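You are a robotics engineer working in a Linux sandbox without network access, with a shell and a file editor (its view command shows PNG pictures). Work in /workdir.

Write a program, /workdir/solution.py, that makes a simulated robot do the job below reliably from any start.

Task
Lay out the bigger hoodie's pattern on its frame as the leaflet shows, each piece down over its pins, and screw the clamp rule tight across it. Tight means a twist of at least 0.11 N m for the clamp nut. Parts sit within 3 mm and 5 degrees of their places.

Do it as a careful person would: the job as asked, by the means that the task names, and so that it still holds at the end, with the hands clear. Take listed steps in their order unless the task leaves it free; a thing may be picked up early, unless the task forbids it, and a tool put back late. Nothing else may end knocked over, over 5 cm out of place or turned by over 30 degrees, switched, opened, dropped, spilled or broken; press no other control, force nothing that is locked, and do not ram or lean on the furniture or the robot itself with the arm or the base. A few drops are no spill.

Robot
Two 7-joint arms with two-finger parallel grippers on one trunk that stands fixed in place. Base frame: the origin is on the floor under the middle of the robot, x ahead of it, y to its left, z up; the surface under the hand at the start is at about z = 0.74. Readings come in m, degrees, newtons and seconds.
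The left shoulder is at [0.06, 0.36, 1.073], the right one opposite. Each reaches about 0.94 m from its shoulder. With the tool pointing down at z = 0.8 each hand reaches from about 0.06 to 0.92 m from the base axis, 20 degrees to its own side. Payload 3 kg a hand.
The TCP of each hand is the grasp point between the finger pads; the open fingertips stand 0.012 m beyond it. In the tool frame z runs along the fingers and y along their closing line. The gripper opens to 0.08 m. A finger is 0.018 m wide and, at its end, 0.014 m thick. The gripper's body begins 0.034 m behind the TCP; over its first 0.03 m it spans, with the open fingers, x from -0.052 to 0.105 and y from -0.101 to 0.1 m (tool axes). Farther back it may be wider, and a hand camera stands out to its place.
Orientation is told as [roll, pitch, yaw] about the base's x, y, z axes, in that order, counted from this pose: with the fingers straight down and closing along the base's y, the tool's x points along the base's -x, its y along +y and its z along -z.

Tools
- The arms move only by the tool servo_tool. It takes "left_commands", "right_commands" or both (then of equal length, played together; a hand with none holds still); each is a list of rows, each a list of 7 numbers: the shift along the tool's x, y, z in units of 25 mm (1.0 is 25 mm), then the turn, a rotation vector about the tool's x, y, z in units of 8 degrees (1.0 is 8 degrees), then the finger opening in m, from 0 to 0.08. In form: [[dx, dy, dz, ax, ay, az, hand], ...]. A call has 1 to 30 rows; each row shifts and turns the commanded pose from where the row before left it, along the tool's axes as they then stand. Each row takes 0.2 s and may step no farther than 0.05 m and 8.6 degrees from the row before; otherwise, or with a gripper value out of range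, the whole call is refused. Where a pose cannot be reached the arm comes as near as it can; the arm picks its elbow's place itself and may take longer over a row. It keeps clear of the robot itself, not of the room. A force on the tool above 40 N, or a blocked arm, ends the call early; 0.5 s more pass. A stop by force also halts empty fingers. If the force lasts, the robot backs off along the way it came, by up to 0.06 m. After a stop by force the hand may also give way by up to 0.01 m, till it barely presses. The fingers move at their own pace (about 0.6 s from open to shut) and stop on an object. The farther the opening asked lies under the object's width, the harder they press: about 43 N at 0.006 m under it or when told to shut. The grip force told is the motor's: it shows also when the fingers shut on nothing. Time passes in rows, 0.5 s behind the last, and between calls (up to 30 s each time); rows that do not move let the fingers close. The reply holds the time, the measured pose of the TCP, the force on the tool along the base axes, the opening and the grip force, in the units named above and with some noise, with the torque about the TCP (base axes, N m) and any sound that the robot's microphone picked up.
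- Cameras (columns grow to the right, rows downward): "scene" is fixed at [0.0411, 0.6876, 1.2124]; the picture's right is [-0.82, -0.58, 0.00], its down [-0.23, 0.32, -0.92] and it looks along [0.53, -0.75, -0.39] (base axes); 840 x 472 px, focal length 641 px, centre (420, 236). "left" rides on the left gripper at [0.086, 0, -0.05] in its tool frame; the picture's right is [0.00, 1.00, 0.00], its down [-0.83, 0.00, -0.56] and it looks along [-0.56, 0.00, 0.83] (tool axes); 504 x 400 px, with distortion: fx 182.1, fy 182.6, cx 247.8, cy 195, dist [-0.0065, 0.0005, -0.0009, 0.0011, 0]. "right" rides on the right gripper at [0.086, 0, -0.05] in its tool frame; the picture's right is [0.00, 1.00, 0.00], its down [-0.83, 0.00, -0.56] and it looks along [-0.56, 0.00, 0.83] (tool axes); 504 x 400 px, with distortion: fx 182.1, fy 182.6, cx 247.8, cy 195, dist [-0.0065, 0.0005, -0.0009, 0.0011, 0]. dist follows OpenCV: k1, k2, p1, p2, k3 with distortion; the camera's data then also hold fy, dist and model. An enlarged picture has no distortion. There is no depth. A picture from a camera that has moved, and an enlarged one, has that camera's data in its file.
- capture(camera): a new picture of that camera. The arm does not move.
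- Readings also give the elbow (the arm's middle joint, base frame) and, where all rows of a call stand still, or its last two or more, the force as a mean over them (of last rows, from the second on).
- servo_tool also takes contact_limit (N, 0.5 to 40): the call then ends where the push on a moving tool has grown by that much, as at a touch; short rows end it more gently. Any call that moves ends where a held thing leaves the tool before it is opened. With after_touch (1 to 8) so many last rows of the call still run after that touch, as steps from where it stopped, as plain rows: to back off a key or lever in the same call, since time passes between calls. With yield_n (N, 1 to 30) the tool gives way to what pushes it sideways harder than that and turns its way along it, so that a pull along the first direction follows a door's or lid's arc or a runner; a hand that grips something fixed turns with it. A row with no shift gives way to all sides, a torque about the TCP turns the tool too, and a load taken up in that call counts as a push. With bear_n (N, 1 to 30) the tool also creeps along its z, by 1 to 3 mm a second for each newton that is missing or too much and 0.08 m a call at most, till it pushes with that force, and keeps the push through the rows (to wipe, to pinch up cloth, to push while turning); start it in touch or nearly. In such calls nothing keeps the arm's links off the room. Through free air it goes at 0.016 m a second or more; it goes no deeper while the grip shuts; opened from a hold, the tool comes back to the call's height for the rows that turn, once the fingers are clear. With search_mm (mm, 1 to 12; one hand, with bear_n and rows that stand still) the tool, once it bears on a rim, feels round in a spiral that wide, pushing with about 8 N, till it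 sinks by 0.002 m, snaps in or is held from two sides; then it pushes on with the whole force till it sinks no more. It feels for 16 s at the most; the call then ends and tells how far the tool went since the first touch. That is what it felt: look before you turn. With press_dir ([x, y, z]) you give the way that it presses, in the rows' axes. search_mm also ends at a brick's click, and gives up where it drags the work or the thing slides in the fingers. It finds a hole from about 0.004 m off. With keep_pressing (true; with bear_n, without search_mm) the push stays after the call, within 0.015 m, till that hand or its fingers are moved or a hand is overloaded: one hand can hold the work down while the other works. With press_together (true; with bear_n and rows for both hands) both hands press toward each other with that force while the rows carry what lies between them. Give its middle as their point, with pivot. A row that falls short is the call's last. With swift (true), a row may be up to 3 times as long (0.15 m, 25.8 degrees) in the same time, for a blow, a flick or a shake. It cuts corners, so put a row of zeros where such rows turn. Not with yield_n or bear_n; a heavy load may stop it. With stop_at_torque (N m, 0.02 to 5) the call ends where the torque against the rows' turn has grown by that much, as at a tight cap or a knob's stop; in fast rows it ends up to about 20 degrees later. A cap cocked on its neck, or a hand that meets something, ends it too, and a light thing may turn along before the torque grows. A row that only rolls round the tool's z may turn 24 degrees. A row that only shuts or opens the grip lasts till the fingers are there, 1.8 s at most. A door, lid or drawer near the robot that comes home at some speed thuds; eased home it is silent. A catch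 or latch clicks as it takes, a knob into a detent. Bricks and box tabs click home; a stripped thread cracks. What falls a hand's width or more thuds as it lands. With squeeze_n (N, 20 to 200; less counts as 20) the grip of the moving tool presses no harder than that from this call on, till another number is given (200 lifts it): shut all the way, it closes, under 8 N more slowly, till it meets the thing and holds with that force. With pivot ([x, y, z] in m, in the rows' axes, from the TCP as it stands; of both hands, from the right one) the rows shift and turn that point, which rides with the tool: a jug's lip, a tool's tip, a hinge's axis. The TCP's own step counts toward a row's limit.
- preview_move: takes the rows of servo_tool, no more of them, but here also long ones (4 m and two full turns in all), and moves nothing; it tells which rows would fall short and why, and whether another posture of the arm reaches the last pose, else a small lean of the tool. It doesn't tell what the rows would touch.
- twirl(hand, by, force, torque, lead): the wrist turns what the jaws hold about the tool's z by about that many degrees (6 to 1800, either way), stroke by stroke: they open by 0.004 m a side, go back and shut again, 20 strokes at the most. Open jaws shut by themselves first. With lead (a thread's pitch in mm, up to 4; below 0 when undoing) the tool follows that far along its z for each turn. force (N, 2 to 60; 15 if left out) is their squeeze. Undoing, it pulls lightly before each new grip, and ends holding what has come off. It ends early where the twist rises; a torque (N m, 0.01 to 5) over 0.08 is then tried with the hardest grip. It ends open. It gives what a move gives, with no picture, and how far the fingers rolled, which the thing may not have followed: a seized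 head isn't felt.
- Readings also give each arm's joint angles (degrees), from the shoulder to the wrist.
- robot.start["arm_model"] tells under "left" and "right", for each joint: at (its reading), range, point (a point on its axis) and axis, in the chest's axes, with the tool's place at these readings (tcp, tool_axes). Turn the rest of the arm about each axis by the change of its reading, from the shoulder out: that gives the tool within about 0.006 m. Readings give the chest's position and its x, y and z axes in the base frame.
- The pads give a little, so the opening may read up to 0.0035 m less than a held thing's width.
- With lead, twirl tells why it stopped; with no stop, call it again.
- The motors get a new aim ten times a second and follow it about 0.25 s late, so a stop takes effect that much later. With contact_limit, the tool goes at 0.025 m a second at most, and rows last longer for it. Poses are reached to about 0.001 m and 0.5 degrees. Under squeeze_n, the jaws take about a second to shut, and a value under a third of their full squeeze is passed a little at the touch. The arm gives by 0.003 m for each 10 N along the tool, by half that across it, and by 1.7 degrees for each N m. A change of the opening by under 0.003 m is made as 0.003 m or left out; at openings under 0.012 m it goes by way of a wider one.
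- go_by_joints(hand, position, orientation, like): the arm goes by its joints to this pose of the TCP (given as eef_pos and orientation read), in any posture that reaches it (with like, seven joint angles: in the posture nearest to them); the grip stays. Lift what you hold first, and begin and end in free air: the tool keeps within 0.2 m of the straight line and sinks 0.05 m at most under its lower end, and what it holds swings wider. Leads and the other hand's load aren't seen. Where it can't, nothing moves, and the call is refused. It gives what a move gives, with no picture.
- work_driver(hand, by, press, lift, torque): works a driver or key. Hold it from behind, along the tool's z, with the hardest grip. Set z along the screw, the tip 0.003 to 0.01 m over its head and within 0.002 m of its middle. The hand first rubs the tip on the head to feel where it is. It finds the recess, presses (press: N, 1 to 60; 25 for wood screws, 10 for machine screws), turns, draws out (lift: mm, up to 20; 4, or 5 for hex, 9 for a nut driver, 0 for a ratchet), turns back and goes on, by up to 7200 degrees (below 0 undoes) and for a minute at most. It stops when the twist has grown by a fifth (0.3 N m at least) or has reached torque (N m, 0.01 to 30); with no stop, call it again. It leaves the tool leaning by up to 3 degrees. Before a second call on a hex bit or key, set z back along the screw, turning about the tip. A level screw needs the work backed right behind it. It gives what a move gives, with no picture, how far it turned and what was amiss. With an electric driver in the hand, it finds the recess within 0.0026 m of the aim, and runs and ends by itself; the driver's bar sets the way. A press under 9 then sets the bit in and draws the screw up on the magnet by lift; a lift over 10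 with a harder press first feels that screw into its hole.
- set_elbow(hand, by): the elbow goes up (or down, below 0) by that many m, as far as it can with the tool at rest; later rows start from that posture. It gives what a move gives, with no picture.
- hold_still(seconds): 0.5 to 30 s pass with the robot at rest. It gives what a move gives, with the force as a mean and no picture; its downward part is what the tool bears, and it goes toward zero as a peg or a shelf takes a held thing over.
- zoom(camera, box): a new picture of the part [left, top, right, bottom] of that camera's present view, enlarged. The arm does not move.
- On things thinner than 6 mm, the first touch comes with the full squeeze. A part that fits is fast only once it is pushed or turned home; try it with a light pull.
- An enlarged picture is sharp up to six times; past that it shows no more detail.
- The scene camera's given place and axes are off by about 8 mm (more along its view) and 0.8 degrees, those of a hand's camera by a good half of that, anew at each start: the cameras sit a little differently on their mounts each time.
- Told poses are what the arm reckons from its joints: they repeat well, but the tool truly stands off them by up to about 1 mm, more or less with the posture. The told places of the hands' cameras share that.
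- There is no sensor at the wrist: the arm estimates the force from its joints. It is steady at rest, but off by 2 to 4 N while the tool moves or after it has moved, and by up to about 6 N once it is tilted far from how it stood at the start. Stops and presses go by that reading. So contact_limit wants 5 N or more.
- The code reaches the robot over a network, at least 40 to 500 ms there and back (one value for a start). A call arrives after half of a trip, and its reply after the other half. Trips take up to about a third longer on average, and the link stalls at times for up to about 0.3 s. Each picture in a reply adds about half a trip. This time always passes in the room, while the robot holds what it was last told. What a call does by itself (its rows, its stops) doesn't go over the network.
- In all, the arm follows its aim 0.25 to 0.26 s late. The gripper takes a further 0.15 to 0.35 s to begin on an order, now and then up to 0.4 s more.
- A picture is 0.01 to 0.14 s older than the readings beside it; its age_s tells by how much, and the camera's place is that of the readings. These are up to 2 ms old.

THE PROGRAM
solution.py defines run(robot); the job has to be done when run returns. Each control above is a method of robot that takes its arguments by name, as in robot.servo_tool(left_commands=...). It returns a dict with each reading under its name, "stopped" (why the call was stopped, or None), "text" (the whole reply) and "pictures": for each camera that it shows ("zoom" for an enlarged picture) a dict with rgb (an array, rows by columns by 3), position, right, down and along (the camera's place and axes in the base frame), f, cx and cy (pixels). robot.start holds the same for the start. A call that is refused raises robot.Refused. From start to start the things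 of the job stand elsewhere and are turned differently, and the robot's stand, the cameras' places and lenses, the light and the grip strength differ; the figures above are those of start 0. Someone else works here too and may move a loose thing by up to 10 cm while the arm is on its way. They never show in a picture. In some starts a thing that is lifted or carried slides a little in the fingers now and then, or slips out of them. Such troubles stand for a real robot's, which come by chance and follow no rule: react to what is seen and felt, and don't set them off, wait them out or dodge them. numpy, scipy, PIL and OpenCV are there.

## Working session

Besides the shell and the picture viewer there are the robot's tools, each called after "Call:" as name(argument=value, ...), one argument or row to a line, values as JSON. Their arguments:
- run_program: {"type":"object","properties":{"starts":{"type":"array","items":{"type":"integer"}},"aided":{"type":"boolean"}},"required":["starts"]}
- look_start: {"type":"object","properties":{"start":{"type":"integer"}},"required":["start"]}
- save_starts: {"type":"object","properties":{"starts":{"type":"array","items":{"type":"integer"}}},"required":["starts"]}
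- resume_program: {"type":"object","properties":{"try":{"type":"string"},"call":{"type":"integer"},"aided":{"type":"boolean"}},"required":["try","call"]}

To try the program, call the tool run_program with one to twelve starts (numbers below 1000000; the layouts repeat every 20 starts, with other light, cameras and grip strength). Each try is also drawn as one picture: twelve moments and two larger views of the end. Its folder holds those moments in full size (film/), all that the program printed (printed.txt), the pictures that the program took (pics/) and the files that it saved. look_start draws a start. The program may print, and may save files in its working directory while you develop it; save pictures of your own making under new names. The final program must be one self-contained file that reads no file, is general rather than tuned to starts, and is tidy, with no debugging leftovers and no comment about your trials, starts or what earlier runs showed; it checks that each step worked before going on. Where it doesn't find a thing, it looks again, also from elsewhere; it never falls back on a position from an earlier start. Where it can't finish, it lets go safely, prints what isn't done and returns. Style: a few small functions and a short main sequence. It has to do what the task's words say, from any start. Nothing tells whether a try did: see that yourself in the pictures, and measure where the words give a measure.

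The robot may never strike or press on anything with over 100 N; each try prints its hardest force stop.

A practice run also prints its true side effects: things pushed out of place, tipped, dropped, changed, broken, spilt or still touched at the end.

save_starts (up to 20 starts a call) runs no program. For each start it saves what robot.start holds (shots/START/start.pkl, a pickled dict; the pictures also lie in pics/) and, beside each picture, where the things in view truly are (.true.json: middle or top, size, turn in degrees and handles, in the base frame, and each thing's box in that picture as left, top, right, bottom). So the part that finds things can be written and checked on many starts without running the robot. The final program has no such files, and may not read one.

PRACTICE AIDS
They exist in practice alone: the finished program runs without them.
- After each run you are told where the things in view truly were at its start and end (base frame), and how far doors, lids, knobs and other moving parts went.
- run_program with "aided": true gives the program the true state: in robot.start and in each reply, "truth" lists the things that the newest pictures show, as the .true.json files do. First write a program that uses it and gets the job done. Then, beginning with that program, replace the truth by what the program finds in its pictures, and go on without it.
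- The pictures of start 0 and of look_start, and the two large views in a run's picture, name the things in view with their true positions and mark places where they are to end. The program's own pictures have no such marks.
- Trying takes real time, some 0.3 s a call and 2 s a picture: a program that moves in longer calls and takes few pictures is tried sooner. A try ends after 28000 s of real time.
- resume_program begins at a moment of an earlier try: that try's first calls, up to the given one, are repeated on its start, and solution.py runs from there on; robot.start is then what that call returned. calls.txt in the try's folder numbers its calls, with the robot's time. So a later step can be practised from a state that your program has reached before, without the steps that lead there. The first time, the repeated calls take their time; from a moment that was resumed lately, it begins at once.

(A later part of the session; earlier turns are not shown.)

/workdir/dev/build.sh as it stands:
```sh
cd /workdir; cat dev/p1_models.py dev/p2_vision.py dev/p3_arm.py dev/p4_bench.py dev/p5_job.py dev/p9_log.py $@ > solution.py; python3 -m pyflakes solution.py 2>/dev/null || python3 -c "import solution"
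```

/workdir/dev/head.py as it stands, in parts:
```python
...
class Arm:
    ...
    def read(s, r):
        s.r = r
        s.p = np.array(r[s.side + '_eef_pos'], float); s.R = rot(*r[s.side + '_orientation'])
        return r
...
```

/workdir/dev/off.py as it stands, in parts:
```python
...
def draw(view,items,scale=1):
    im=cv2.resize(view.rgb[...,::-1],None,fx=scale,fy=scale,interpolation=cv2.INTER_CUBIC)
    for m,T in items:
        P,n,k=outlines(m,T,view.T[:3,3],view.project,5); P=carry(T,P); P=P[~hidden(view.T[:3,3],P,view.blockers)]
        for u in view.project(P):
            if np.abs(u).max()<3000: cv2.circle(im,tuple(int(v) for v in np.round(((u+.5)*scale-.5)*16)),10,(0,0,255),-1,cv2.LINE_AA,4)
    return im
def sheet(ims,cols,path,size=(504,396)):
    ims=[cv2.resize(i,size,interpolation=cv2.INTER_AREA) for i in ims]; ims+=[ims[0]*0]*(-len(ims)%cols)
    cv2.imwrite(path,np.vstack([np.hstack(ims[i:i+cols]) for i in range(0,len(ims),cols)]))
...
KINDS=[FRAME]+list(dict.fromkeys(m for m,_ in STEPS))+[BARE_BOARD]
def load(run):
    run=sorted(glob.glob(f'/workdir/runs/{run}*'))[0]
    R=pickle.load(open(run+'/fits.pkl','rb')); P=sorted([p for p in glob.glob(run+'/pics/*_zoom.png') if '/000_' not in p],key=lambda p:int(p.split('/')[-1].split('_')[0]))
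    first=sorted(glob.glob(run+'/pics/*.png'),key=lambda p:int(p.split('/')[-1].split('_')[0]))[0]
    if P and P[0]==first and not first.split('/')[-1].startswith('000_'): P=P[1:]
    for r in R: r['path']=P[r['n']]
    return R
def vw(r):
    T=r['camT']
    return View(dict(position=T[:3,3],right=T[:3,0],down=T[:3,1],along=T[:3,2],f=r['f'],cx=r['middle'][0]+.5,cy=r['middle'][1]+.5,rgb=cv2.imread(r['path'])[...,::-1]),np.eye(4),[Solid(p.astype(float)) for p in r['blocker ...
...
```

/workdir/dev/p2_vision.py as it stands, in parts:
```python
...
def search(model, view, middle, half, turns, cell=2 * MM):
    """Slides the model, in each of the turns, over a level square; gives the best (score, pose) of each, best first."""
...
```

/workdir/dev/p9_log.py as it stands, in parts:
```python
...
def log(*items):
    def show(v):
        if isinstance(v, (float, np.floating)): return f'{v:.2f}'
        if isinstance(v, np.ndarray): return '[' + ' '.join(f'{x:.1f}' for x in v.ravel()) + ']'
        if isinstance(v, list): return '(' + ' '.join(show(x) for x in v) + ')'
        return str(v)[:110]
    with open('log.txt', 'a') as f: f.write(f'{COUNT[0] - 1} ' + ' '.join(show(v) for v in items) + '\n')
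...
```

Call:
run_program(
  starts=[20,21,22,23,24,26],
)

```text
start 20: the program ran to its end; ended at 405 s after 281 calls; force stops 0; side effects: none; picture: runs/026_start20/film.png
truly, at the start (base frame, m): front piece middle [0.5, 0.265, 0.76], turned -86.0 degrees; front piece middle [0.68, -0.255, 0.76], turned -93.0 degrees; yoke piece middle [0.71, -0.34, 0.76], turned -78.0 degrees; yoke piece middle [0.62, 0.175, 0.76], turned -98.0 degrees; side panel middle [0.51, 0.195, 0.76], turned -93.0 degrees; side panel middle [0.464, -0.389, 0.76], turned 142.0 degrees; sleeve piece middle [0.51, -0.255, 0.76], turned -87.0 degrees; sleeve piece middle [0.63, 0.265, 0.76], turned -94.0 degrees; cuff piece middle [0.581, 0.368, 0.751], turned -159.0 degrees; cuff piece middle [0.585, -0.34, 0.76], turned -104.0 degrees; hood half middle [0.705, 0.185, 0.76], turned -75.0 degrees; hood half middle [0.595, -0.265, 0.76], turned -110.0 degrees; centre strip middle [0.5, -0.312, 0.76], turned -90.0 degrees; neck insert middle [0.647, -0.34, 0.76], turned -65.0 degrees; hood gusset middle [0.51, 0.15, 0.76], turned -85.0 degrees; hem band middle [0.476, -0.102, 0.76], turned -90.0 degrees
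truly, at the end (base frame, m): front piece middle [0.5, 0.265, 0.76], turned -86.0 degrees; front piece middle [0.68, -0.255, 0.76], turned -93.0 degrees; yoke piece middle [0.71, -0.34, 0.76], turned -78.0 degrees; yoke piece middle [0.62, 0.175, 0.76], turned -98.0 degrees; side panel middle [0.51, 0.195, 0.76], turned -93.0 degrees; side panel middle [0.464, -0.389, 0.76], turned 142.0 degrees; sleeve piece middle [0.51, -0.255, 0.76], turned -87.0 degrees; sleeve piece middle [0.63, 0.265, 0.76], turned -94.0 degrees; cuff piece middle [0.581, 0.368, 0.751], turned -159.0 degrees; cuff piece middle [0.585, -0.34, 0.76], turned -104.0 degrees; hood half middle [0.705, 0.185, 0.76], turned -75.0 degrees; hood half middle [0.595, -0.265, 0.76], turned -110.0 degrees; centre strip middle [0.5, -0.312, 0.76], turned -90.0 degrees; neck insert middle [0.647, -0.34, 0.76], turned -65.0 degrees; hood gusset middle [0.648, -0.058, 0.772], turned 111.0 degrees; hem band middle [0.476, -0.102, 0.76], turned -90.0 degrees
Stopped: the hood gusset is not laid. Not done: lay the hood gusset, lay the neck insert, lay the centre strip, lay the front, lay the front, lay the hood half, lay the hood half, lay the yoke, lay the yoke, lay the hem band, lay the side panel, lay the side panel, lay the cuff, lay the cuff, lay the sleeve, lay the sleeve, lay the clamp rule, lay the clamp nut, lay the clamp nut, screw the clamp rule tight.

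start 21: the program ran to its end; ended at 2184 s after 1199 calls; force stops 0; side effects: none; picture: runs/026_start21/film.png
truly, at the start (base frame, m): front piece middle [0.5, 0.315, 0.76], turned -86.0 degrees; front piece middle [0.68, -0.205, 0.76], turned -93.0 degrees; yoke piece middle [0.71, -0.29, 0.76], turned -78.0 degrees; yoke piece middle [0.62, 0.225, 0.76], turned -98.0 degrees; side panel middle [0.51, 0.245, 0.76], turned -93.0 degrees; side panel middle [0.677, -0.378, 0.751], turned 74.0 degrees; sleeve piece middle [0.51, -0.205, 0.76], turned -87.0 degrees; sleeve piece middle [0.63, 0.315, 0.76], turned -94.0 degrees; cuff piece middle [0.76, 0.331, 0.76], turned 85.0 degrees; cuff piece middle [0.585, -0.29, 0.76], turned -104.0 degrees; hood half middle [0.693, 0.221, 0.76], turned 46.0 degrees; hood half middle [0.595, -0.215, 0.76], turned -110.0 degrees; centre strip middle [0.5, -0.262, 0.76], turned -90.0 degrees; neck insert middle [0.647, -0.29, 0.76], turned -65.0 degrees; hood gusset middle [0.51, 0.2, 0.76], turned -85.0 degrees; hem band middle [0.476, -0.052, 0.76], turned -90.0 degrees
truly, at the end (base frame, m): front piece middle [0.582, -0.025, 0.774], turned -90.0 degrees; front piece middle [0.582, 0.046, 0.774], turned -90.0 degrees; yoke piece middle [0.651, -0.025, 0.774], turned -91.0 degrees; yoke piece middle [0.651, 0.046, 0.774], turned -90.0 degrees; side panel middle [0.51, 0.245, 0.76], turned -93.0 degrees; side panel middle [0.677, -0.378, 0.751], turned 74.0 degrees; sleeve piece middle [0.51, -0.205, 0.76], turned -87.0 degrees; sleeve piece middle [0.63, 0.315, 0.76], turned -94.0 degrees; cuff piece middle [0.76, 0.331, 0.76], turned 85.0 degrees; cuff piece middle [0.585, -0.29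, 0.76], turned -104.0 degrees; hood half middle [0.7, -0.021, 0.774], turned -90.0 degrees; hood half middle [0.7, 0.041, 0.774], turned -90.0 degrees; centre strip middle [0.582, 0.01, 0.774], turned -90.0 degrees; neck insert middle [0.651, 0.011, 0.774], turned -90.0 degrees; hood gusset middle [0.7, 0.01, 0.774], turned -90.0 degrees; hem band middle [0.467, 0.0, 0.758], turned -93.0 degrees
Stopped: not to be seen: hem band. Not done: lay the hem band, lay the side panel, lay the side panel, lay the cuff, lay the cuff, lay the sleeve, lay the sleeve, lay the clamp rule, lay the clamp nut, lay the clamp nut, screw the clamp rule tight.

start 22: the program ran to its end; ended at 2291 s after 1681 calls; force stops 0; side effects: none; picture: runs/026_start22/film.png
truly, at the start (base frame, m): front piece middle [0.4, 0.215, 0.76], turned -86.0 degrees; front piece middle [0.58, -0.305, 0.76], turned -93.0 degrees; yoke piece middle [0.621, -0.379, 0.76], turned -5.0 degrees; yoke piece middle [0.52, 0.125, 0.76], turned -98.0 degrees; side panel middle [0.489, 0.346, 0.751], turned -25.0 degrees; side panel middle [0.582, -0.514, 0.751], turned -162.0 degrees; sleeve piece middle [0.41, -0.305, 0.76], turned -87.0 degrees; sleeve piece middle [0.53, 0.215, 0.76], turned -94.0 degrees; cuff piece middle [0.619, 0.248, 0.76], turned 22.0 degrees; cuff piece middle [0.485, -0.39, 0.76], turned -104.0 degrees; hood half middle [0.605, 0.135, 0.76], turned -75.0 degrees; hood half middle [0.495, -0.315, 0.76], turned -110.0 degrees; centre strip middle [0.4, -0.362, 0.76], turned -90.0 degrees; neck insert middle [0.547, -0.39, 0.76], turned -65.0 degrees; hood gusset middle [0.41, 0.1, 0.76], turned -85.0 degrees; hem band middle [0.376, -0.152, 0.76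], turned -90.0 degrees
truly, at the end (base frame, m): front piece middle [0.483, -0.125, 0.774], turned -90.0 degrees; front piece middle [0.482, -0.055, 0.774], turned -90.0 degrees; yoke piece middle [0.552, -0.125, 0.774], turned -91.0 degrees; yoke piece middle [0.552, -0.054, 0.774], turned -89.0 degrees; side panel middle [0.483, -0.018, 0.774], turned -90.0 degrees; side panel middle [0.483, -0.161, 0.774], turned -90.0 degrees; sleeve piece middle [0.507, -0.195, 0.774], turned -90.0 degrees; sleeve piece middle [0.507, 0.014, 0.774], turned -90.0 degrees; cuff piece middle [0.445, 0.015, 0.774], turned -89.0 degrees; cuff piece middle [0.446, -0.195, 0.774], turned -90.0 degrees; hood half middle [0.601, -0.121, 0.774], turned -90.0 degrees; hood half middle [0.601, -0.059, 0.774], turned -90.0 degrees; centre strip middle [0.483, -0.09, 0.774], turned -90.0 degrees; neck insert middle [0.552, -0.09, 0.774], turned -90.0 degrees; hood gusset middle [0.601, -0.09, 0.774], turned -90.0 degrees; hem band middle [0.425, -0.09, 0.774], turned -90.0 degrees
Stopped: not to be seen: clamp nut. Not done: lay the clamp nut, screw the clamp rule tight.

start 23: the program ran to its end; ended at 5757 s after 3684 calls; force stops 0; side effects: none; picture: runs/026_start23/film.png
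truly, at the start (base frame, m): front piece middle [0.45, 0.215, 0.76], turned -86.0 degrees; front piece middle [0.63, -0.305, 0.76], turned -93.0 degrees; yoke piece middle [0.66, -0.39, 0.76], turned -78.0 degrees; yoke piece middle [0.57, 0.125, 0.76], turned -98.0 degrees; side panel middle [0.46, 0.145, 0.76], turned -93.0 degrees; side panel middle [0.467, -0.499, 0.751], turned 131.0 degrees; sleeve piece middle [0.46, -0.305, 0.76], turned -87.0 degrees; sleeve piece middle [0.58, 0.215, 0.76], turned -94.0 degrees; cuff piece middle [0.722, 0.168, 0.76], turned -108.0 degrees; cuff piece middle [0.535, -0.39, 0.76], turned -104.0 degrees; hood half middle [0.655, 0.135, 0.76], turned -75.0 degrees; hood half middle [0.545, -0.315, 0.76], turned -110.0 degrees; centre strip middle [0.45, -0.362, 0.76], turned -90.0 degrees; neck insert middle [0.597, -0.39, 0.76], turned -65.0 degrees; hood gusset middle [0.492, 0.104, 0.76], turned 84.0 degrees; hem band middle [0.426, -0.152, 0.76], turned -90.0 degrees
truly, at the end (base frame, m): front piece middle [0.532, -0.125, 0.774], turned -90.0 degrees; front piece middle [0.532, -0.055, 0.774], turned -90.0 degrees; yoke piece middle [0.602, -0.125, 0.774], turned -90.0 degrees; yoke piece middle [0.601, -0.055, 0.774], turned -90.0 degrees; side panel middle [0.532, -0.018, 0.774], turned -90.0 degrees; side panel middle [0.531, -0.18, 0.773], turned 102.0 degrees; sleeve piece middle [0.46, -0.305, 0.76], turned -87.0 degrees; sleeve piece middle [0.58, 0.215, 0.76], turned -94.0 degrees; cuff piece middle [0.722, 0.168, 0.76], turned -108.0 degrees; cuff piece middle [0.535, -0.39, 0.76], turned -104.0 degrees; hood half middle [0.651, -0.121, 0.774], turned -91.0 degrees; hood half middle [0.651, -0.059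, 0.774], turned -90.0 degrees; centre strip middle [0.532, -0.089, 0.774], turned -90.0 degrees; neck insert middle [0.601, -0.09, 0.774], turned -89.0 degrees; hood gusset middle [0.65, -0.09, 0.774], turned 90.0 degrees; hem band middle [0.475, -0.09, 0.774], turned -90.0 degrees
Stopped: the side panel is not laid. Not done: lay the side panel, lay the cuff, lay the cuff, lay the sleeve, lay the sleeve, lay the clamp rule, lay the clamp nut, lay the clamp nut, screw the clamp rule tight.

start 24: the program ran to its end; ended at 3108 s after 1540 calls; force stops 0; side effects: none; picture: runs/026_start24/film.png
truly, at the start (base frame, m): front piece middle [0.45, 0.265, 0.76], turned -86.0 degrees; front piece middle [0.63, -0.255, 0.76], turned -93.0 degrees; yoke piece middle [0.66, -0.34, 0.76], turned -78.0 degrees; yoke piece middle [0.556, 0.165, 0.76], turned 12.0 degrees; side panel middle [0.46, 0.195, 0.76], turned -93.0 degrees; side panel middle [0.489, -0.463, 0.751], turned -36.0 degrees; sleeve piece middle [0.46, -0.255, 0.76], turned -87.0 degrees; sleeve piece middle [0.58, 0.265, 0.76], turned -94.0 degrees; cuff piece middle [0.746, 0.292, 0.76], turned -90.0 degrees; cuff piece middle [0.535, -0.34, 0.76], turned -104.0 degrees; hood half middle [0.655, 0.185, 0.76], turned -75.0 degrees; hood half middle [0.545, -0.265, 0.76], turned -110.0 degrees; centre strip middle [0.45, -0.312, 0.76], turned -90.0 degrees; neck insert middle [0.597, -0.34, 0.76], turned -65.0 degrees; hood gusset middle [0.46, 0.15, 0.76], turned -85.0 degrees; hem band middle [0.426, -0.102, 0.76], turned -90.0 degrees
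truly, at the end (base frame, m): front piece middle [0.532, -0.076, 0.774], turned -90.0 degrees; front piece middle [0.533, -0.004, 0.774], turned -91.0 degrees; yoke piece middle [0.602, -0.075, 0.774], turned -90.0 degrees; yoke piece middle [0.602, -0.004, 0.774], turned -89.0 degrees; side panel middle [0.532, 0.032, 0.774], turned -90.0 degrees; side panel middle [0.532, -0.112, 0.774], turned -90.0 degrees; sleeve piece middle [0.556, -0.145, 0.774], turned -90.0 degrees; sleeve piece middle [0.556, 0.065, 0.774], turned -90.0 degrees; cuff piece middle [0.496, 0.065, 0.774], turned -90.0 degrees; cuff piece middle [0.495, -0.145, 0.774], turned -90.0 degrees; hood half middle [0.651, -0.071, 0.774], turned -90.0 degrees; hood half middle [0.651, -0.009, 0.774], turned -90.0 degrees; centre strip middle [0.532, -0.04, 0.774], turned -90.0 degrees; neck insert middle [0.602, -0.04, 0.774], turned -90.0 degrees; hood gusset middle [0.651, -0.04, 0.774], turned -90.0 degrees; hem band middle [0.476, -0.04, 0.774], turned -90.0 degrees
Stopped: not to be seen: clamp rule. Not done: lay the clamp rule, lay the clamp nut, lay the clamp nut, screw the clamp rule tight.

start 26: the program ran to its end; ended at 1429 s after 889 calls; force stops 0; side effects: none; picture: runs/026_start26/film.png
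truly, at the start (base frame, m): front piece middle [0.35, 0.265, 0.76], turned -86.0 degrees; front piece middle [0.53, -0.255, 0.76], turned -93.0 degrees; yoke piece middle [0.56, -0.34, 0.76], turned -78.0 degrees; yoke piece middle [0.47, 0.175, 0.76], turned -98.0 degrees; side panel middle [0.477, 0.382, 0.751], turned 98.0 degrees; side panel middle [0.318, -0.443, 0.751], turned -48.0 degrees; sleeve piece middle [0.36, -0.255, 0.76], turned -87.0 degrees; sleeve piece middle [0.48, 0.265, 0.76], turned -94.0 degrees; cuff piece middle [0.626, 0.239, 0.76], turned 61.0 degrees; cuff piece middle [0.435, -0.34, 0.76], turned -104.0 degrees; hood half middle [0.555, 0.185, 0.76], turned -75.0 degrees; hood half middle [0.445, -0.265, 0.76], turned -110.0 degrees; centre strip middle [0.35, -0.312, 0.76], turned -90.0 degrees; neck insert middle [0.497, -0.34, 0.76], turned -65.0 degrees; hood gusset middle [0.328, 0.048, 0.76], turned -165.0 degrees; hem band middle [0.326, -0.102, 0.76], turned -90.0 degrees
truly, at the end (base frame, m): front piece middle [0.432, -0.075, 0.774], turned -90.0 degrees; front piece middle [0.432, -0.004, 0.774], turned -91.0 degrees; yoke piece middle [0.501, -0.076, 0.774], turned -90.0 degrees; yoke piece middle [0.501, -0.004, 0.774], turned -90.0 degrees; side panel middle [0.432, 0.032, 0.774], turned -90.0 degrees; side panel middle [0.431, -0.111, 0.774], turned -90.0 degrees; sleeve piece middle [0.455, -0.144, 0.774], turned -90.0 degrees; sleeve piece middle [0.456, 0.065, 0.774], turned -90.0 degrees; cuff piece middle [0.395, 0.066, 0.774], turned 90.0 degrees; cuff piece middle [0.394, -0.145, 0.774], turned -90.0 degrees; hood half middle [0.55, -0.07, 0.774], turned -90.0 degrees; hood half middle [0.55, -0.009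, 0.774], turned -90.0 degrees; centre strip middle [0.431, -0.039, 0.774], turned -90.0 degrees; neck insert middle [0.501, -0.04, 0.774], turned -91.0 degrees; hood gusset middle [0.55, -0.04, 0.774], turned 90.0 degrees; hem band middle [0.374, -0.039, 0.774], turned -90.0 degrees
Done: the pattern is laid out and the clamp rule is screwed tight.
```

```bash
cd /workdir; sh dev/build.sh
cat > dev/last.py <<'E'
import sys,re
run=sys.argv[1]; n=int(sys.argv[2]); L=open(f'/workdir/runs/{run}/log.txt').read().splitlines()
i=max(k for k,l in enumerate(L) if 'CHECKPOINT' in l)
out=[l for l in L[i:] if not re.search('junk|  frame|STOP|both|unwound|miss',l)]
for l in out[:n]: print(re.sub(r'\s+',' ',re.sub(r' \((-?[\d.]+ ){6}.*','',l))[:105])
E
for r in 026_start2*; do :; done; for s in 20 21 22 23 24 26; do echo "$s drops $(grep -c DROP runs/026_start$s/log.txt) attempts $(grep -cE '^[0-9]+ [a-z][a-z ]* [0-9.]+$' runs/026_start$s/log.txt)"; done; python3 dev/last.py 026_start20 14; python3 dev/last.py 026_start21 14;  python3 dev/last.py 026_start24 14
```

```text
20 drops 1 attempts 14
21 drops 7 attempts 17
22 drops 9 attempts 33
23 drops 7 attempts 31
24 drops 9 attempts 30
26 drops 6 attempts 25
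62 CHECKPOINT 0 call 123
62 hood gusset 165.60
62 plan 0.70 left ([-0.1 -0.4 4.9] [0.1 -0.1 0.2])
63 track 0.96 [-0.5 0.3 1.2 0.4 0.9 0.2]
64 track 0.92 [0.9 -0.1 -1.0 -0.2 -0.8 0.1]
64 width 11.40 43.50
64 DROP hood gusset [79.7 0.7 35.9]
65 track 0.20 [-10.3 8.8 -1.9 -0.1 -1.8 0.2]
69 seen hood gusset 0.82 0.76 0.78 [24.7 -8.7 10.0] 99.57 -1.56 0.60 -1.56 -1.56
69 hood gusset 207.90
72 seen hood gusset 0.94 0.85 0.85 [23.6 -8.0 11.3] 102.43 -0.55 0.89 -0.55 -0.55
72 hood gusset 229.00
75 seen hood gusset 0.92 0.85 0.85 [23.1 -7.9 10.9] 102.39 -0.89 0.87 -0.89 -0.89
75 hood gusset 243.70
188 CHECKPOINT 9 call 557
188 hem band 788.90
188 plan 0.41 right ([0.3 -0.5 0.4] [0.2 0.1 -0.3])
189 track 0.94 [-0.3 0.4 1.5 -0.1 -0.2 -0.2]
190 track 0.88 [0.1 -0.6 -0.0 0.1 0.0 0.0]
190 width 11.80 27.80
190 DROP hem band [-95.7 0.6 38.5]
191 track 0.32 [-4.0 12.0 0.7 -2.0 -5.1 -1.5]
195 seen hem band 0.95 0.79 0.93 [-140.5 -11.1 -3.0] 105.16 -0.83 0.05 8.01 -0.83
198 seen hem band 0.95 0.78 0.92 [-140.0 -11.9 -4.1] 105.78 -2.14 0.05 8.51 -2.14
201 seen hem band 0.96 0.85 0.94 [-141.2 -9.2 -1.7] 101.37 1.71 0.05 7.15 1.71
203 seen hem band 0.84 0.73 0.84 [-142.0 -25.8 -2.3] 101.39 1.08 0.03 6.32 1.08
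215 seen hem band 0.63 0.47 0.19 [35.7 -172.4 83.6] 70.52 6.00 0.00 6.00 6.00
229 seen hem band 0.57 0.52 0.43 [-230.0 -486.7 -12.2] 93.54 0.26 0.24 1000.00 0.26
323 CHECKPOINT 16 call 970
323 clamp rule 1437.00
323 plan 0.67 right ([-0.1 3.6 -0.5] [-0.1 0.2 0.2])
324 track 0.84 [-0.4 0.2 0.1 -0.6 2.6 1.1]
325 track 0.76 [-2.3 1.2 -3.3 0.8 2.3 -0.5]
326 track 0.93 [0.2 0.2 0.0 -0.0 -0.1 0.0]
327 clamp rule 1453.60
327 plan 0.74 left ([-0.2 -1.1 0.2] [-0.2 -0.2 -0.4])
328 track 0.96 [0.7 0.2 -0.2 -0.0 -0.5 -0.6]
329 track 0.76 [-0.9 0.1 -0.6 -0.1 0.3 0.2]
329 move failed left False [1.2 2.8 7.5 0.4 0.1 -0.0]
330 track 0.79 [0.7 -0.9 0.2 0.1 0.1 -0.1]
331 clamp rule 1472.80
331 plan 0.82 right ([0.2 0.9 179.5] [-0.2 -0.2 -0.4])
```

```bash
cd /workdir; python3 dev/last.py 026_start22 22; python3 dev/last.py 026_start23 40
```

```text
421 CHECKPOINT 18 call 1193
421 clamp nut 1599.30
421 plan 0.54 right ([0.0 0.2 14.3] [-0.0 -0.0 -20.0])
422 track 0.61 [1.9 0.5 -0.5 0.9 -6.7 -0.5]
423 track 0.93 [-0.7 -0.3 0.6 -0.7 6.8 0.4]
423 width 23.10 28.50
423 DROP clamp nut [-0.1 -139.7 53.9]
424 track 0.33 [-3.0 -13.9 -2.8 -9.4 4.4 -5.8]
427 seen clamp nut 0.85 0.55 0.59 [-27.2 -175.9 -13.3] 7.44 -0.22 0.65 9.96 -0.22
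429 seen clamp nut 0.90 0.58 0.59 [-27.2 -176.0 -13.4] 7.50 -0.36 0.67 10.01 -0.36
431 seen clamp nut 0.86 0.62 0.62 [-26.7 -176.1 -13.3] 7.45 -0.21 0.64 10.00 -0.21
433 seen clamp nut 0.91 0.64 0.62 [-26.6 -176.2 -13.4] 7.42 -0.32 0.63 10.20 -0.32
439 seen clamp nut 0.59 0.57 0.52 [110.3 -115.9 5.2] 114.39 -10.43 0.13 -10.43 -10.43
444 seen clamp nut 0.61 0.64 0.59 [80.3 -105.8 38.6] 65.84 29.91 0.04 29.91 29.91
446 seen clamp nut 0.65 0.67 0.54 [82.3 -85.2 33.5] 65.74 24.88 0.11 24.88 24.88
452 seen clamp nut 0.59 0.52 0.47 [76.4 126.7 18.3] 66.22 9.88 0.02 9.88 9.88
460 seen clamp nut 0.59 0.40 0.32 [80.4 136.0 7.0] 66.32 -1.42 0.00 -1.42 -1.42
470 seen clamp nut 0.88 0.63 0.59 [-27.0 -176.2 -13.8] 7.53 -0.80 0.66 10.06 -0.80
472 seen clamp nut 0.86 0.60 0.62 [-27.0 -176.5 -14.0] 7.45 -0.91 0.67 10.40 -0.91
474 seen clamp nut 0.86 0.59 0.59 [-26.8 -176.2 -13.8] 7.52 -0.81 0.66 10.03 -0.81
476 seen clamp nut 0.87 0.56 0.60 [-27.3 -176.1 -13.7] 7.45 -0.66 0.67 10.03 -0.66
482 seen clamp nut 0.61 0.43 0.23 [108.7 -143.5 9.5] 115.11 -6.24 0.97 -6.24 -6.24
218 CHECKPOINT 11 call 640
218 side panel 770.60
218 plan 0.39 right ([0.0 -0.1 -89.1] [-0.0 -0.2 50.1])
219 track 0.98 [0.7 0.1 -0.3 0.2 0.3 0.1]
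220 track 0.94 [-0.0 0.0 -0.2 0.2 -0.2 -0.1]
220 width 12.00 28.80
220 DROP side panel [-45.3 -70.3 36.0]
221 track 0.47 [-3.5 1.3 1.4 6.1 -2.3 -1.4]
225 seen side panel 0.63 0.41 0.15 [-64.7 -62.1 59.8] 98.82 14.18 0.08 14.18 11.66
227 seen side panel 0.86 0.60 0.26 [-48.4 -80.5 46.2] 93.61 28.64 0.07 28.64 25.63
229 seen side panel 0.81 0.56 0.33 [-49.7 -79.8 34.1] 93.47 16.62 0.19 16.62 13.62
233 seen side panel 0.75 0.56 0.30 [-119.5 -94.2 12.3] 77.63 8.77 0.16 8.77 8.77
235 seen side panel 0.82 0.57 0.59 [-47.7 -78.2 12.7] 94.17 -0.59 0.96 -0.59 -0.59
241 seen side panel 0.61 0.43 0.26 [-75.1 -160.7 9.2] 117.55 -3.57 0.25 -3.57 -3.57
248 seen side panel 0.79 0.52 0.25 [49.0 -177.3 31.1] 62.63 27.96 0.02 27.96 24.48
261 seen side panel 0.56 0.54 0.40 [-229.9 -415.7 -13.8] 92.26 -2.03 0.08 1000.00 -2.03
271 seen side panel 0.76 0.49 0.31 [-76.0 -83.3 42.8] 91.75 -11.80 0.10 -11.80 -11.80
275 seen side panel 0.57 0.49 0.41 [-51.2 -75.8 24.1] 88.10 5.40 0.56 5.40 3.01
277 seen side panel 0.79 0.39 0.24 [-79.9 -85.8 54.5] 93.95 0.69 0.06 0.69 0.10
279 seen side panel 0.56 0.45 0.27 [-41.6 -62.8 36.0] 88.11 -4.33 0.41 -4.33 -4.33
282 seen side panel 0.92 0.77 0.84 [-108.4 -107.0 -12.0] 113.37 -15.42 0.22 -6.66 -15.42
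287 seen side panel 0.72 0.47 0.17 [-55.0 -155.4 -17.4] 69.27 -16.65 0.36 -10.57 -16.65
292 seen side panel 0.56 0.45 0.21 [39.2 -154.7 19.9] 106.20 7.89 0.54 7.89 6.41
296 seen side panel 0.68 0.50 0.22 [47.6 -163.9 6.6] 67.49 1.57 0.12 1.57 1.57
317 seen side panel 0.90 0.77 0.63 [-35.5 -79.7 13.5] 111.52 -0.00 1.01 -0.00 -0.00
319 seen side panel 0.91 0.84 0.85 [-47.0 -80.6 14.3] 111.52 0.83 0.98 0.83 -0.87
319 side panel 1145.00
322 seen side panel 0.66 0.45 0.25 [-66.7 -60.1 47.8] 98.76 1.79 0.08 1.79 1.79
324 seen side panel 0.76 0.43 0.38 [-105.0 -46.4 5.1] 80.81 -5.83 0.28 -5.83 -5.83
326 seen side panel 0.83 0.59 0.57 [-47.7 -78.1 13.3] 94.12 -0.28 0.97 -0.28 -0.28
330 seen side panel 0.76 0.57 0.33 [-119.3 -118.5 13.1] 77.67 8.85 0.15 8.85 8.85
332 seen side panel 0.80 0.57 0.33 [-49.2 -79.7 33.8] 93.39 16.42 0.19 16.42 13.44
338 seen side panel 0.57 0.40 0.20 [-74.7 -159.3 7.4] 117.40 -4.04 0.19 -4.04 -4.04
340 seen side panel 0.56 0.41 0.21 [-191.1 -268.2 12.9] 92.95 -5.75 0.08 32.89 -5.75
347 seen side panel 0.76 0.52 0.18 [42.5 -173.6 35.6] 117.55 18.94 0.04 18.94 18.94
357 seen side panel 0.57 0.49 0.16 [37.1 181.3 33.7] 62.10 22.23 0.00 22.23 22.23
361 seen side panel 0.55 0.53 0.38 [-229.7 -413.6 -15.9] 92.00 -4.28 0.06 1000.00 -4.28
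372 seen side panel 0.67 0.43 0.23 [-61.1 -81.7 52.4] 91.66 7.59 0.13 7.59 7.25
374 seen side panel 0.56 0.38 0.21 [-59.5 -64.0 75.2] 87.83 15.95 0.09 15.95 15.95
377 seen side panel 0.56 0.48 0.38 [-50.5 -76.1 25.1] 88.19 6.33 0.61 6.33 3.98
```

```bash
cd /workdir; grep -n "DROP" runs/026_start24/log.txt | tail -1; n=$(grep -n "DROP clamp rule" runs/026_start24/log.txt | cut -d: -f1); tail -n +$n runs/026_start24/log.txt | grep "seen\|track\|plan" | cut -c1-110 | head -7; python3 - <<'E'
exec(open('/workdir/dev/off.py').read())
ims=[]
for run,n in [('026_start20',75),('026_start21',195),('026_start22',429),('026_start23',319),('026_start24',329)]:
    rs=[r for r in load(run) if r['n']==n]; ims.append(draw(vw(rs[-1]),[(KINDS[rs[-1]['kind']],rs[-1]['T'])],1))
R=load('026_start24'); r=[r for r in R if r['n']>335 and KINDS[r['kind']] is CLAMP_RULE and r['q']<0.55][0]; print(r['n'],r['q']); ims.append(draw(vw(r),[(CLAMP_RULE,r['T'])],1))
sheet(ims,3,'/workdir/tmp/a.png')
E
```

```text
483:333   DROP clamp rule [-79.7 2.8 41.0]
334   track 0.26 [-0.7 -0.5 0.1 1.5 -0.6 1.6]
338   seen clamp rule 0.74 0.65 0.61 [-122.4 18.9 5.2] 61.72 8.36 0.33 8.36 8.36
343   seen clamp rule 0.70 0.80 0.00 [-112.7 -9.8 -19.1] 65.74 -18.22 0.11 -9.46 -18.22
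347   seen clamp rule 0.61 0.61 0.61 [-122.9 35.8 3.4] 20.12 2.62 0.37 2.62 2.62
385   seen clamp rule 0.88 0.57 0.44 [-104.3 -12.4 -7.2] 176.83 -13.85 0.52 -7.69 -13.85
409   seen clamp rule 0.65 0.48 0.35 [-235.5 -331.4 2.0] 4.17 9.56 0.10 9.56 9.56
421   seen clamp rule 0.59 0.60 0.53 [-110.6 -19.1 7.4] 109.01 -3.82 0.12 -3.82 -3.82
336 0.5333325832031082
```

View /workdir/tmp/a.png

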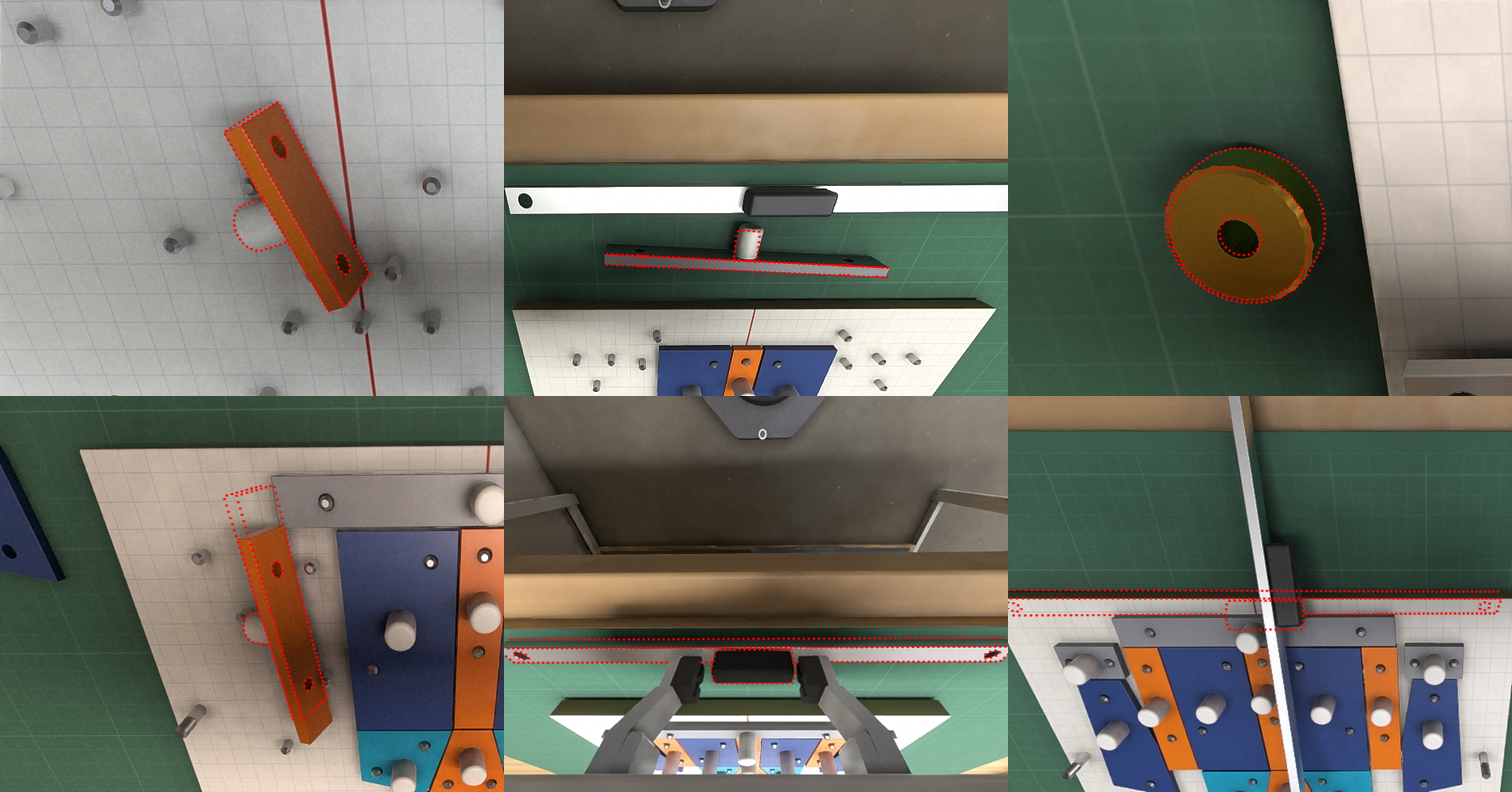

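```bash
cd /workdir
python3 - <<'E'
import glob,re,numpy as np, collections
rows=[]
for run in sorted(glob.glob('runs/02[2456]_*')):
    survey=True
    for l in open(run+'/log.txt'):
        if 'CHECKPOINT' in l: survey=False
        m=re.search(r'(\d+)\s+seen ([a-z ]+) ([\d.]+) ([\d.]+) ([\d.]+) \[(.*?)\] (\S+) (\S+) (\S+)',l)
        if m: rows.append((run[5:],int(m[1]),m[2],float(m[3]),float(m[5]),[round(float(v)) for v in m[6].split()],round(float(m[7])),float(m[8]),float(m[9]),survey))
ok=[r for r in rows if -6<r[7]<8]
acc=[r for r in ok if r[4]>0.68 and r[8]>0.12]; mer=lambda r:r[4]+0.4*min(r[8],0.5)
print(len(acc),'accepted merit pct',np.percentile([mer(r) for r in acc],[0,1,5,50]).round(2))
for r in sorted(acc,key=mer)[:5]: print(' A',round(mer(r),2),r[:9])
seen=set()
for r in sorted([r for r in ok if r not in acc],key=lambda r:-mer(r)):
    k=(r[0],r[2],round(r[5][0]/25),round(r[5][1]/25))
    if k in seen or mer(r)<0.66: continue
    seen.add(k); print(' R',round(mer(r),2),r[:9])
E
```

```text
650 accepted merit pct [0.87 0.89 0.93 1.11]
 A 0.87 ('022_start8', 236, 'side panel', 0.9, 0.75, [-170, -420, -23], 0, -0.69, 0.29)
 A 0.88 ('024_start9', 67, 'cuff', 0.91, 0.81, [153, 369, -11], 106, -1.09, 0.17)
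 A 0.88 ('026_start24', 31, 'hem band', 0.96, 0.77, [-148, -63, -9], 4, 0.96, 0.28)
 A 0.89 ('026_start23', 531, 'side panel', 0.92, 0.69, [-34, -79, 14], 113, 0.2, 1.02)
 A 0.89 ('026_start23', 720, 'side panel', 0.93, 0.69, [-34, -79, 14], 112, -0.07, 1.02)
 R 1.01 ('026_start21', 350, 'hem band', 0.98, 0.98, [-143, -10, -4], 89, 0.94, 0.07)
 R 0.91 ('022_start12', 230, 'cuff', 0.91, 0.87, [-151, -115, -1], 106, 0.73, 0.11)
 R 0.88 ('025_start15', 426, 'clamp nut', 0.59, 0.68, [-3, -140, 8], 0, -3.69, 0.68)
 R 0.88 ('026_start21', 360, 'hem band', 0.68, 0.68, [-134, 53, 28], 65, 5.46, 0.78)
 R 0.88 ('026_start22', 330, 'side panel', 0.85, 0.68, [-3, -373, -5], 83, 1.39, 0.52)
 R 0.88 ('026_start23', 519, 'side panel', 0.9, 0.68, [-34, -80, 14], 112, 0.0, 1.01)
 R 0.85 ('026_start21', 203, 'hem band', 0.84, 0.84, [-142, -26, -2], 101, 1.08, 0.03)
 R 0.83 ('026_start22', 578, 'clamp nut', 0.87, 0.63, [-27, -176, -14], 7, -0.45, 0.68)
 R 0.8 ('026_start23', 868, 'side panel', 0.68, 0.6, [-56, -86, 15], 86, 1.79, 0.73)
 R 0.79 ('026_start26', 99, 'centre strip', 0.62, 0.59, [-57, 8, 1], 13, -1.64, 0.8)
 R 0.76 ('026_start24', 347, 'clamp rule', 0.61, 0.61, [-123, 36, 3], 20, 2.62, 0.37)
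 R 0.74 ('022_start19', 40, 'side panel', 0.62, 0.54, [-199, 238, -23], 13, -4.17, 0.53)
 R 0.72 ('026_start21', 440, 'hem band', 0.73, 0.64, [-192, 261, 8], 157, -0.96, 0.19)
 R 0.69 ('022_start9', 178, 'cuff', 0.83, 0.57, [-167, 321, 4], 107, 4.58, 0.31)
 R 0.68 ('026_start21', 450, 'hem band', 0.69, 0.63, [-190, -260, 12], 176, 3.17, 0.12)
 R 0.66 ('025_start14', 119, 'clamp nut', 0.95, 0.58, [-202, -205, -12], 92, -1.9, 0.21)
```

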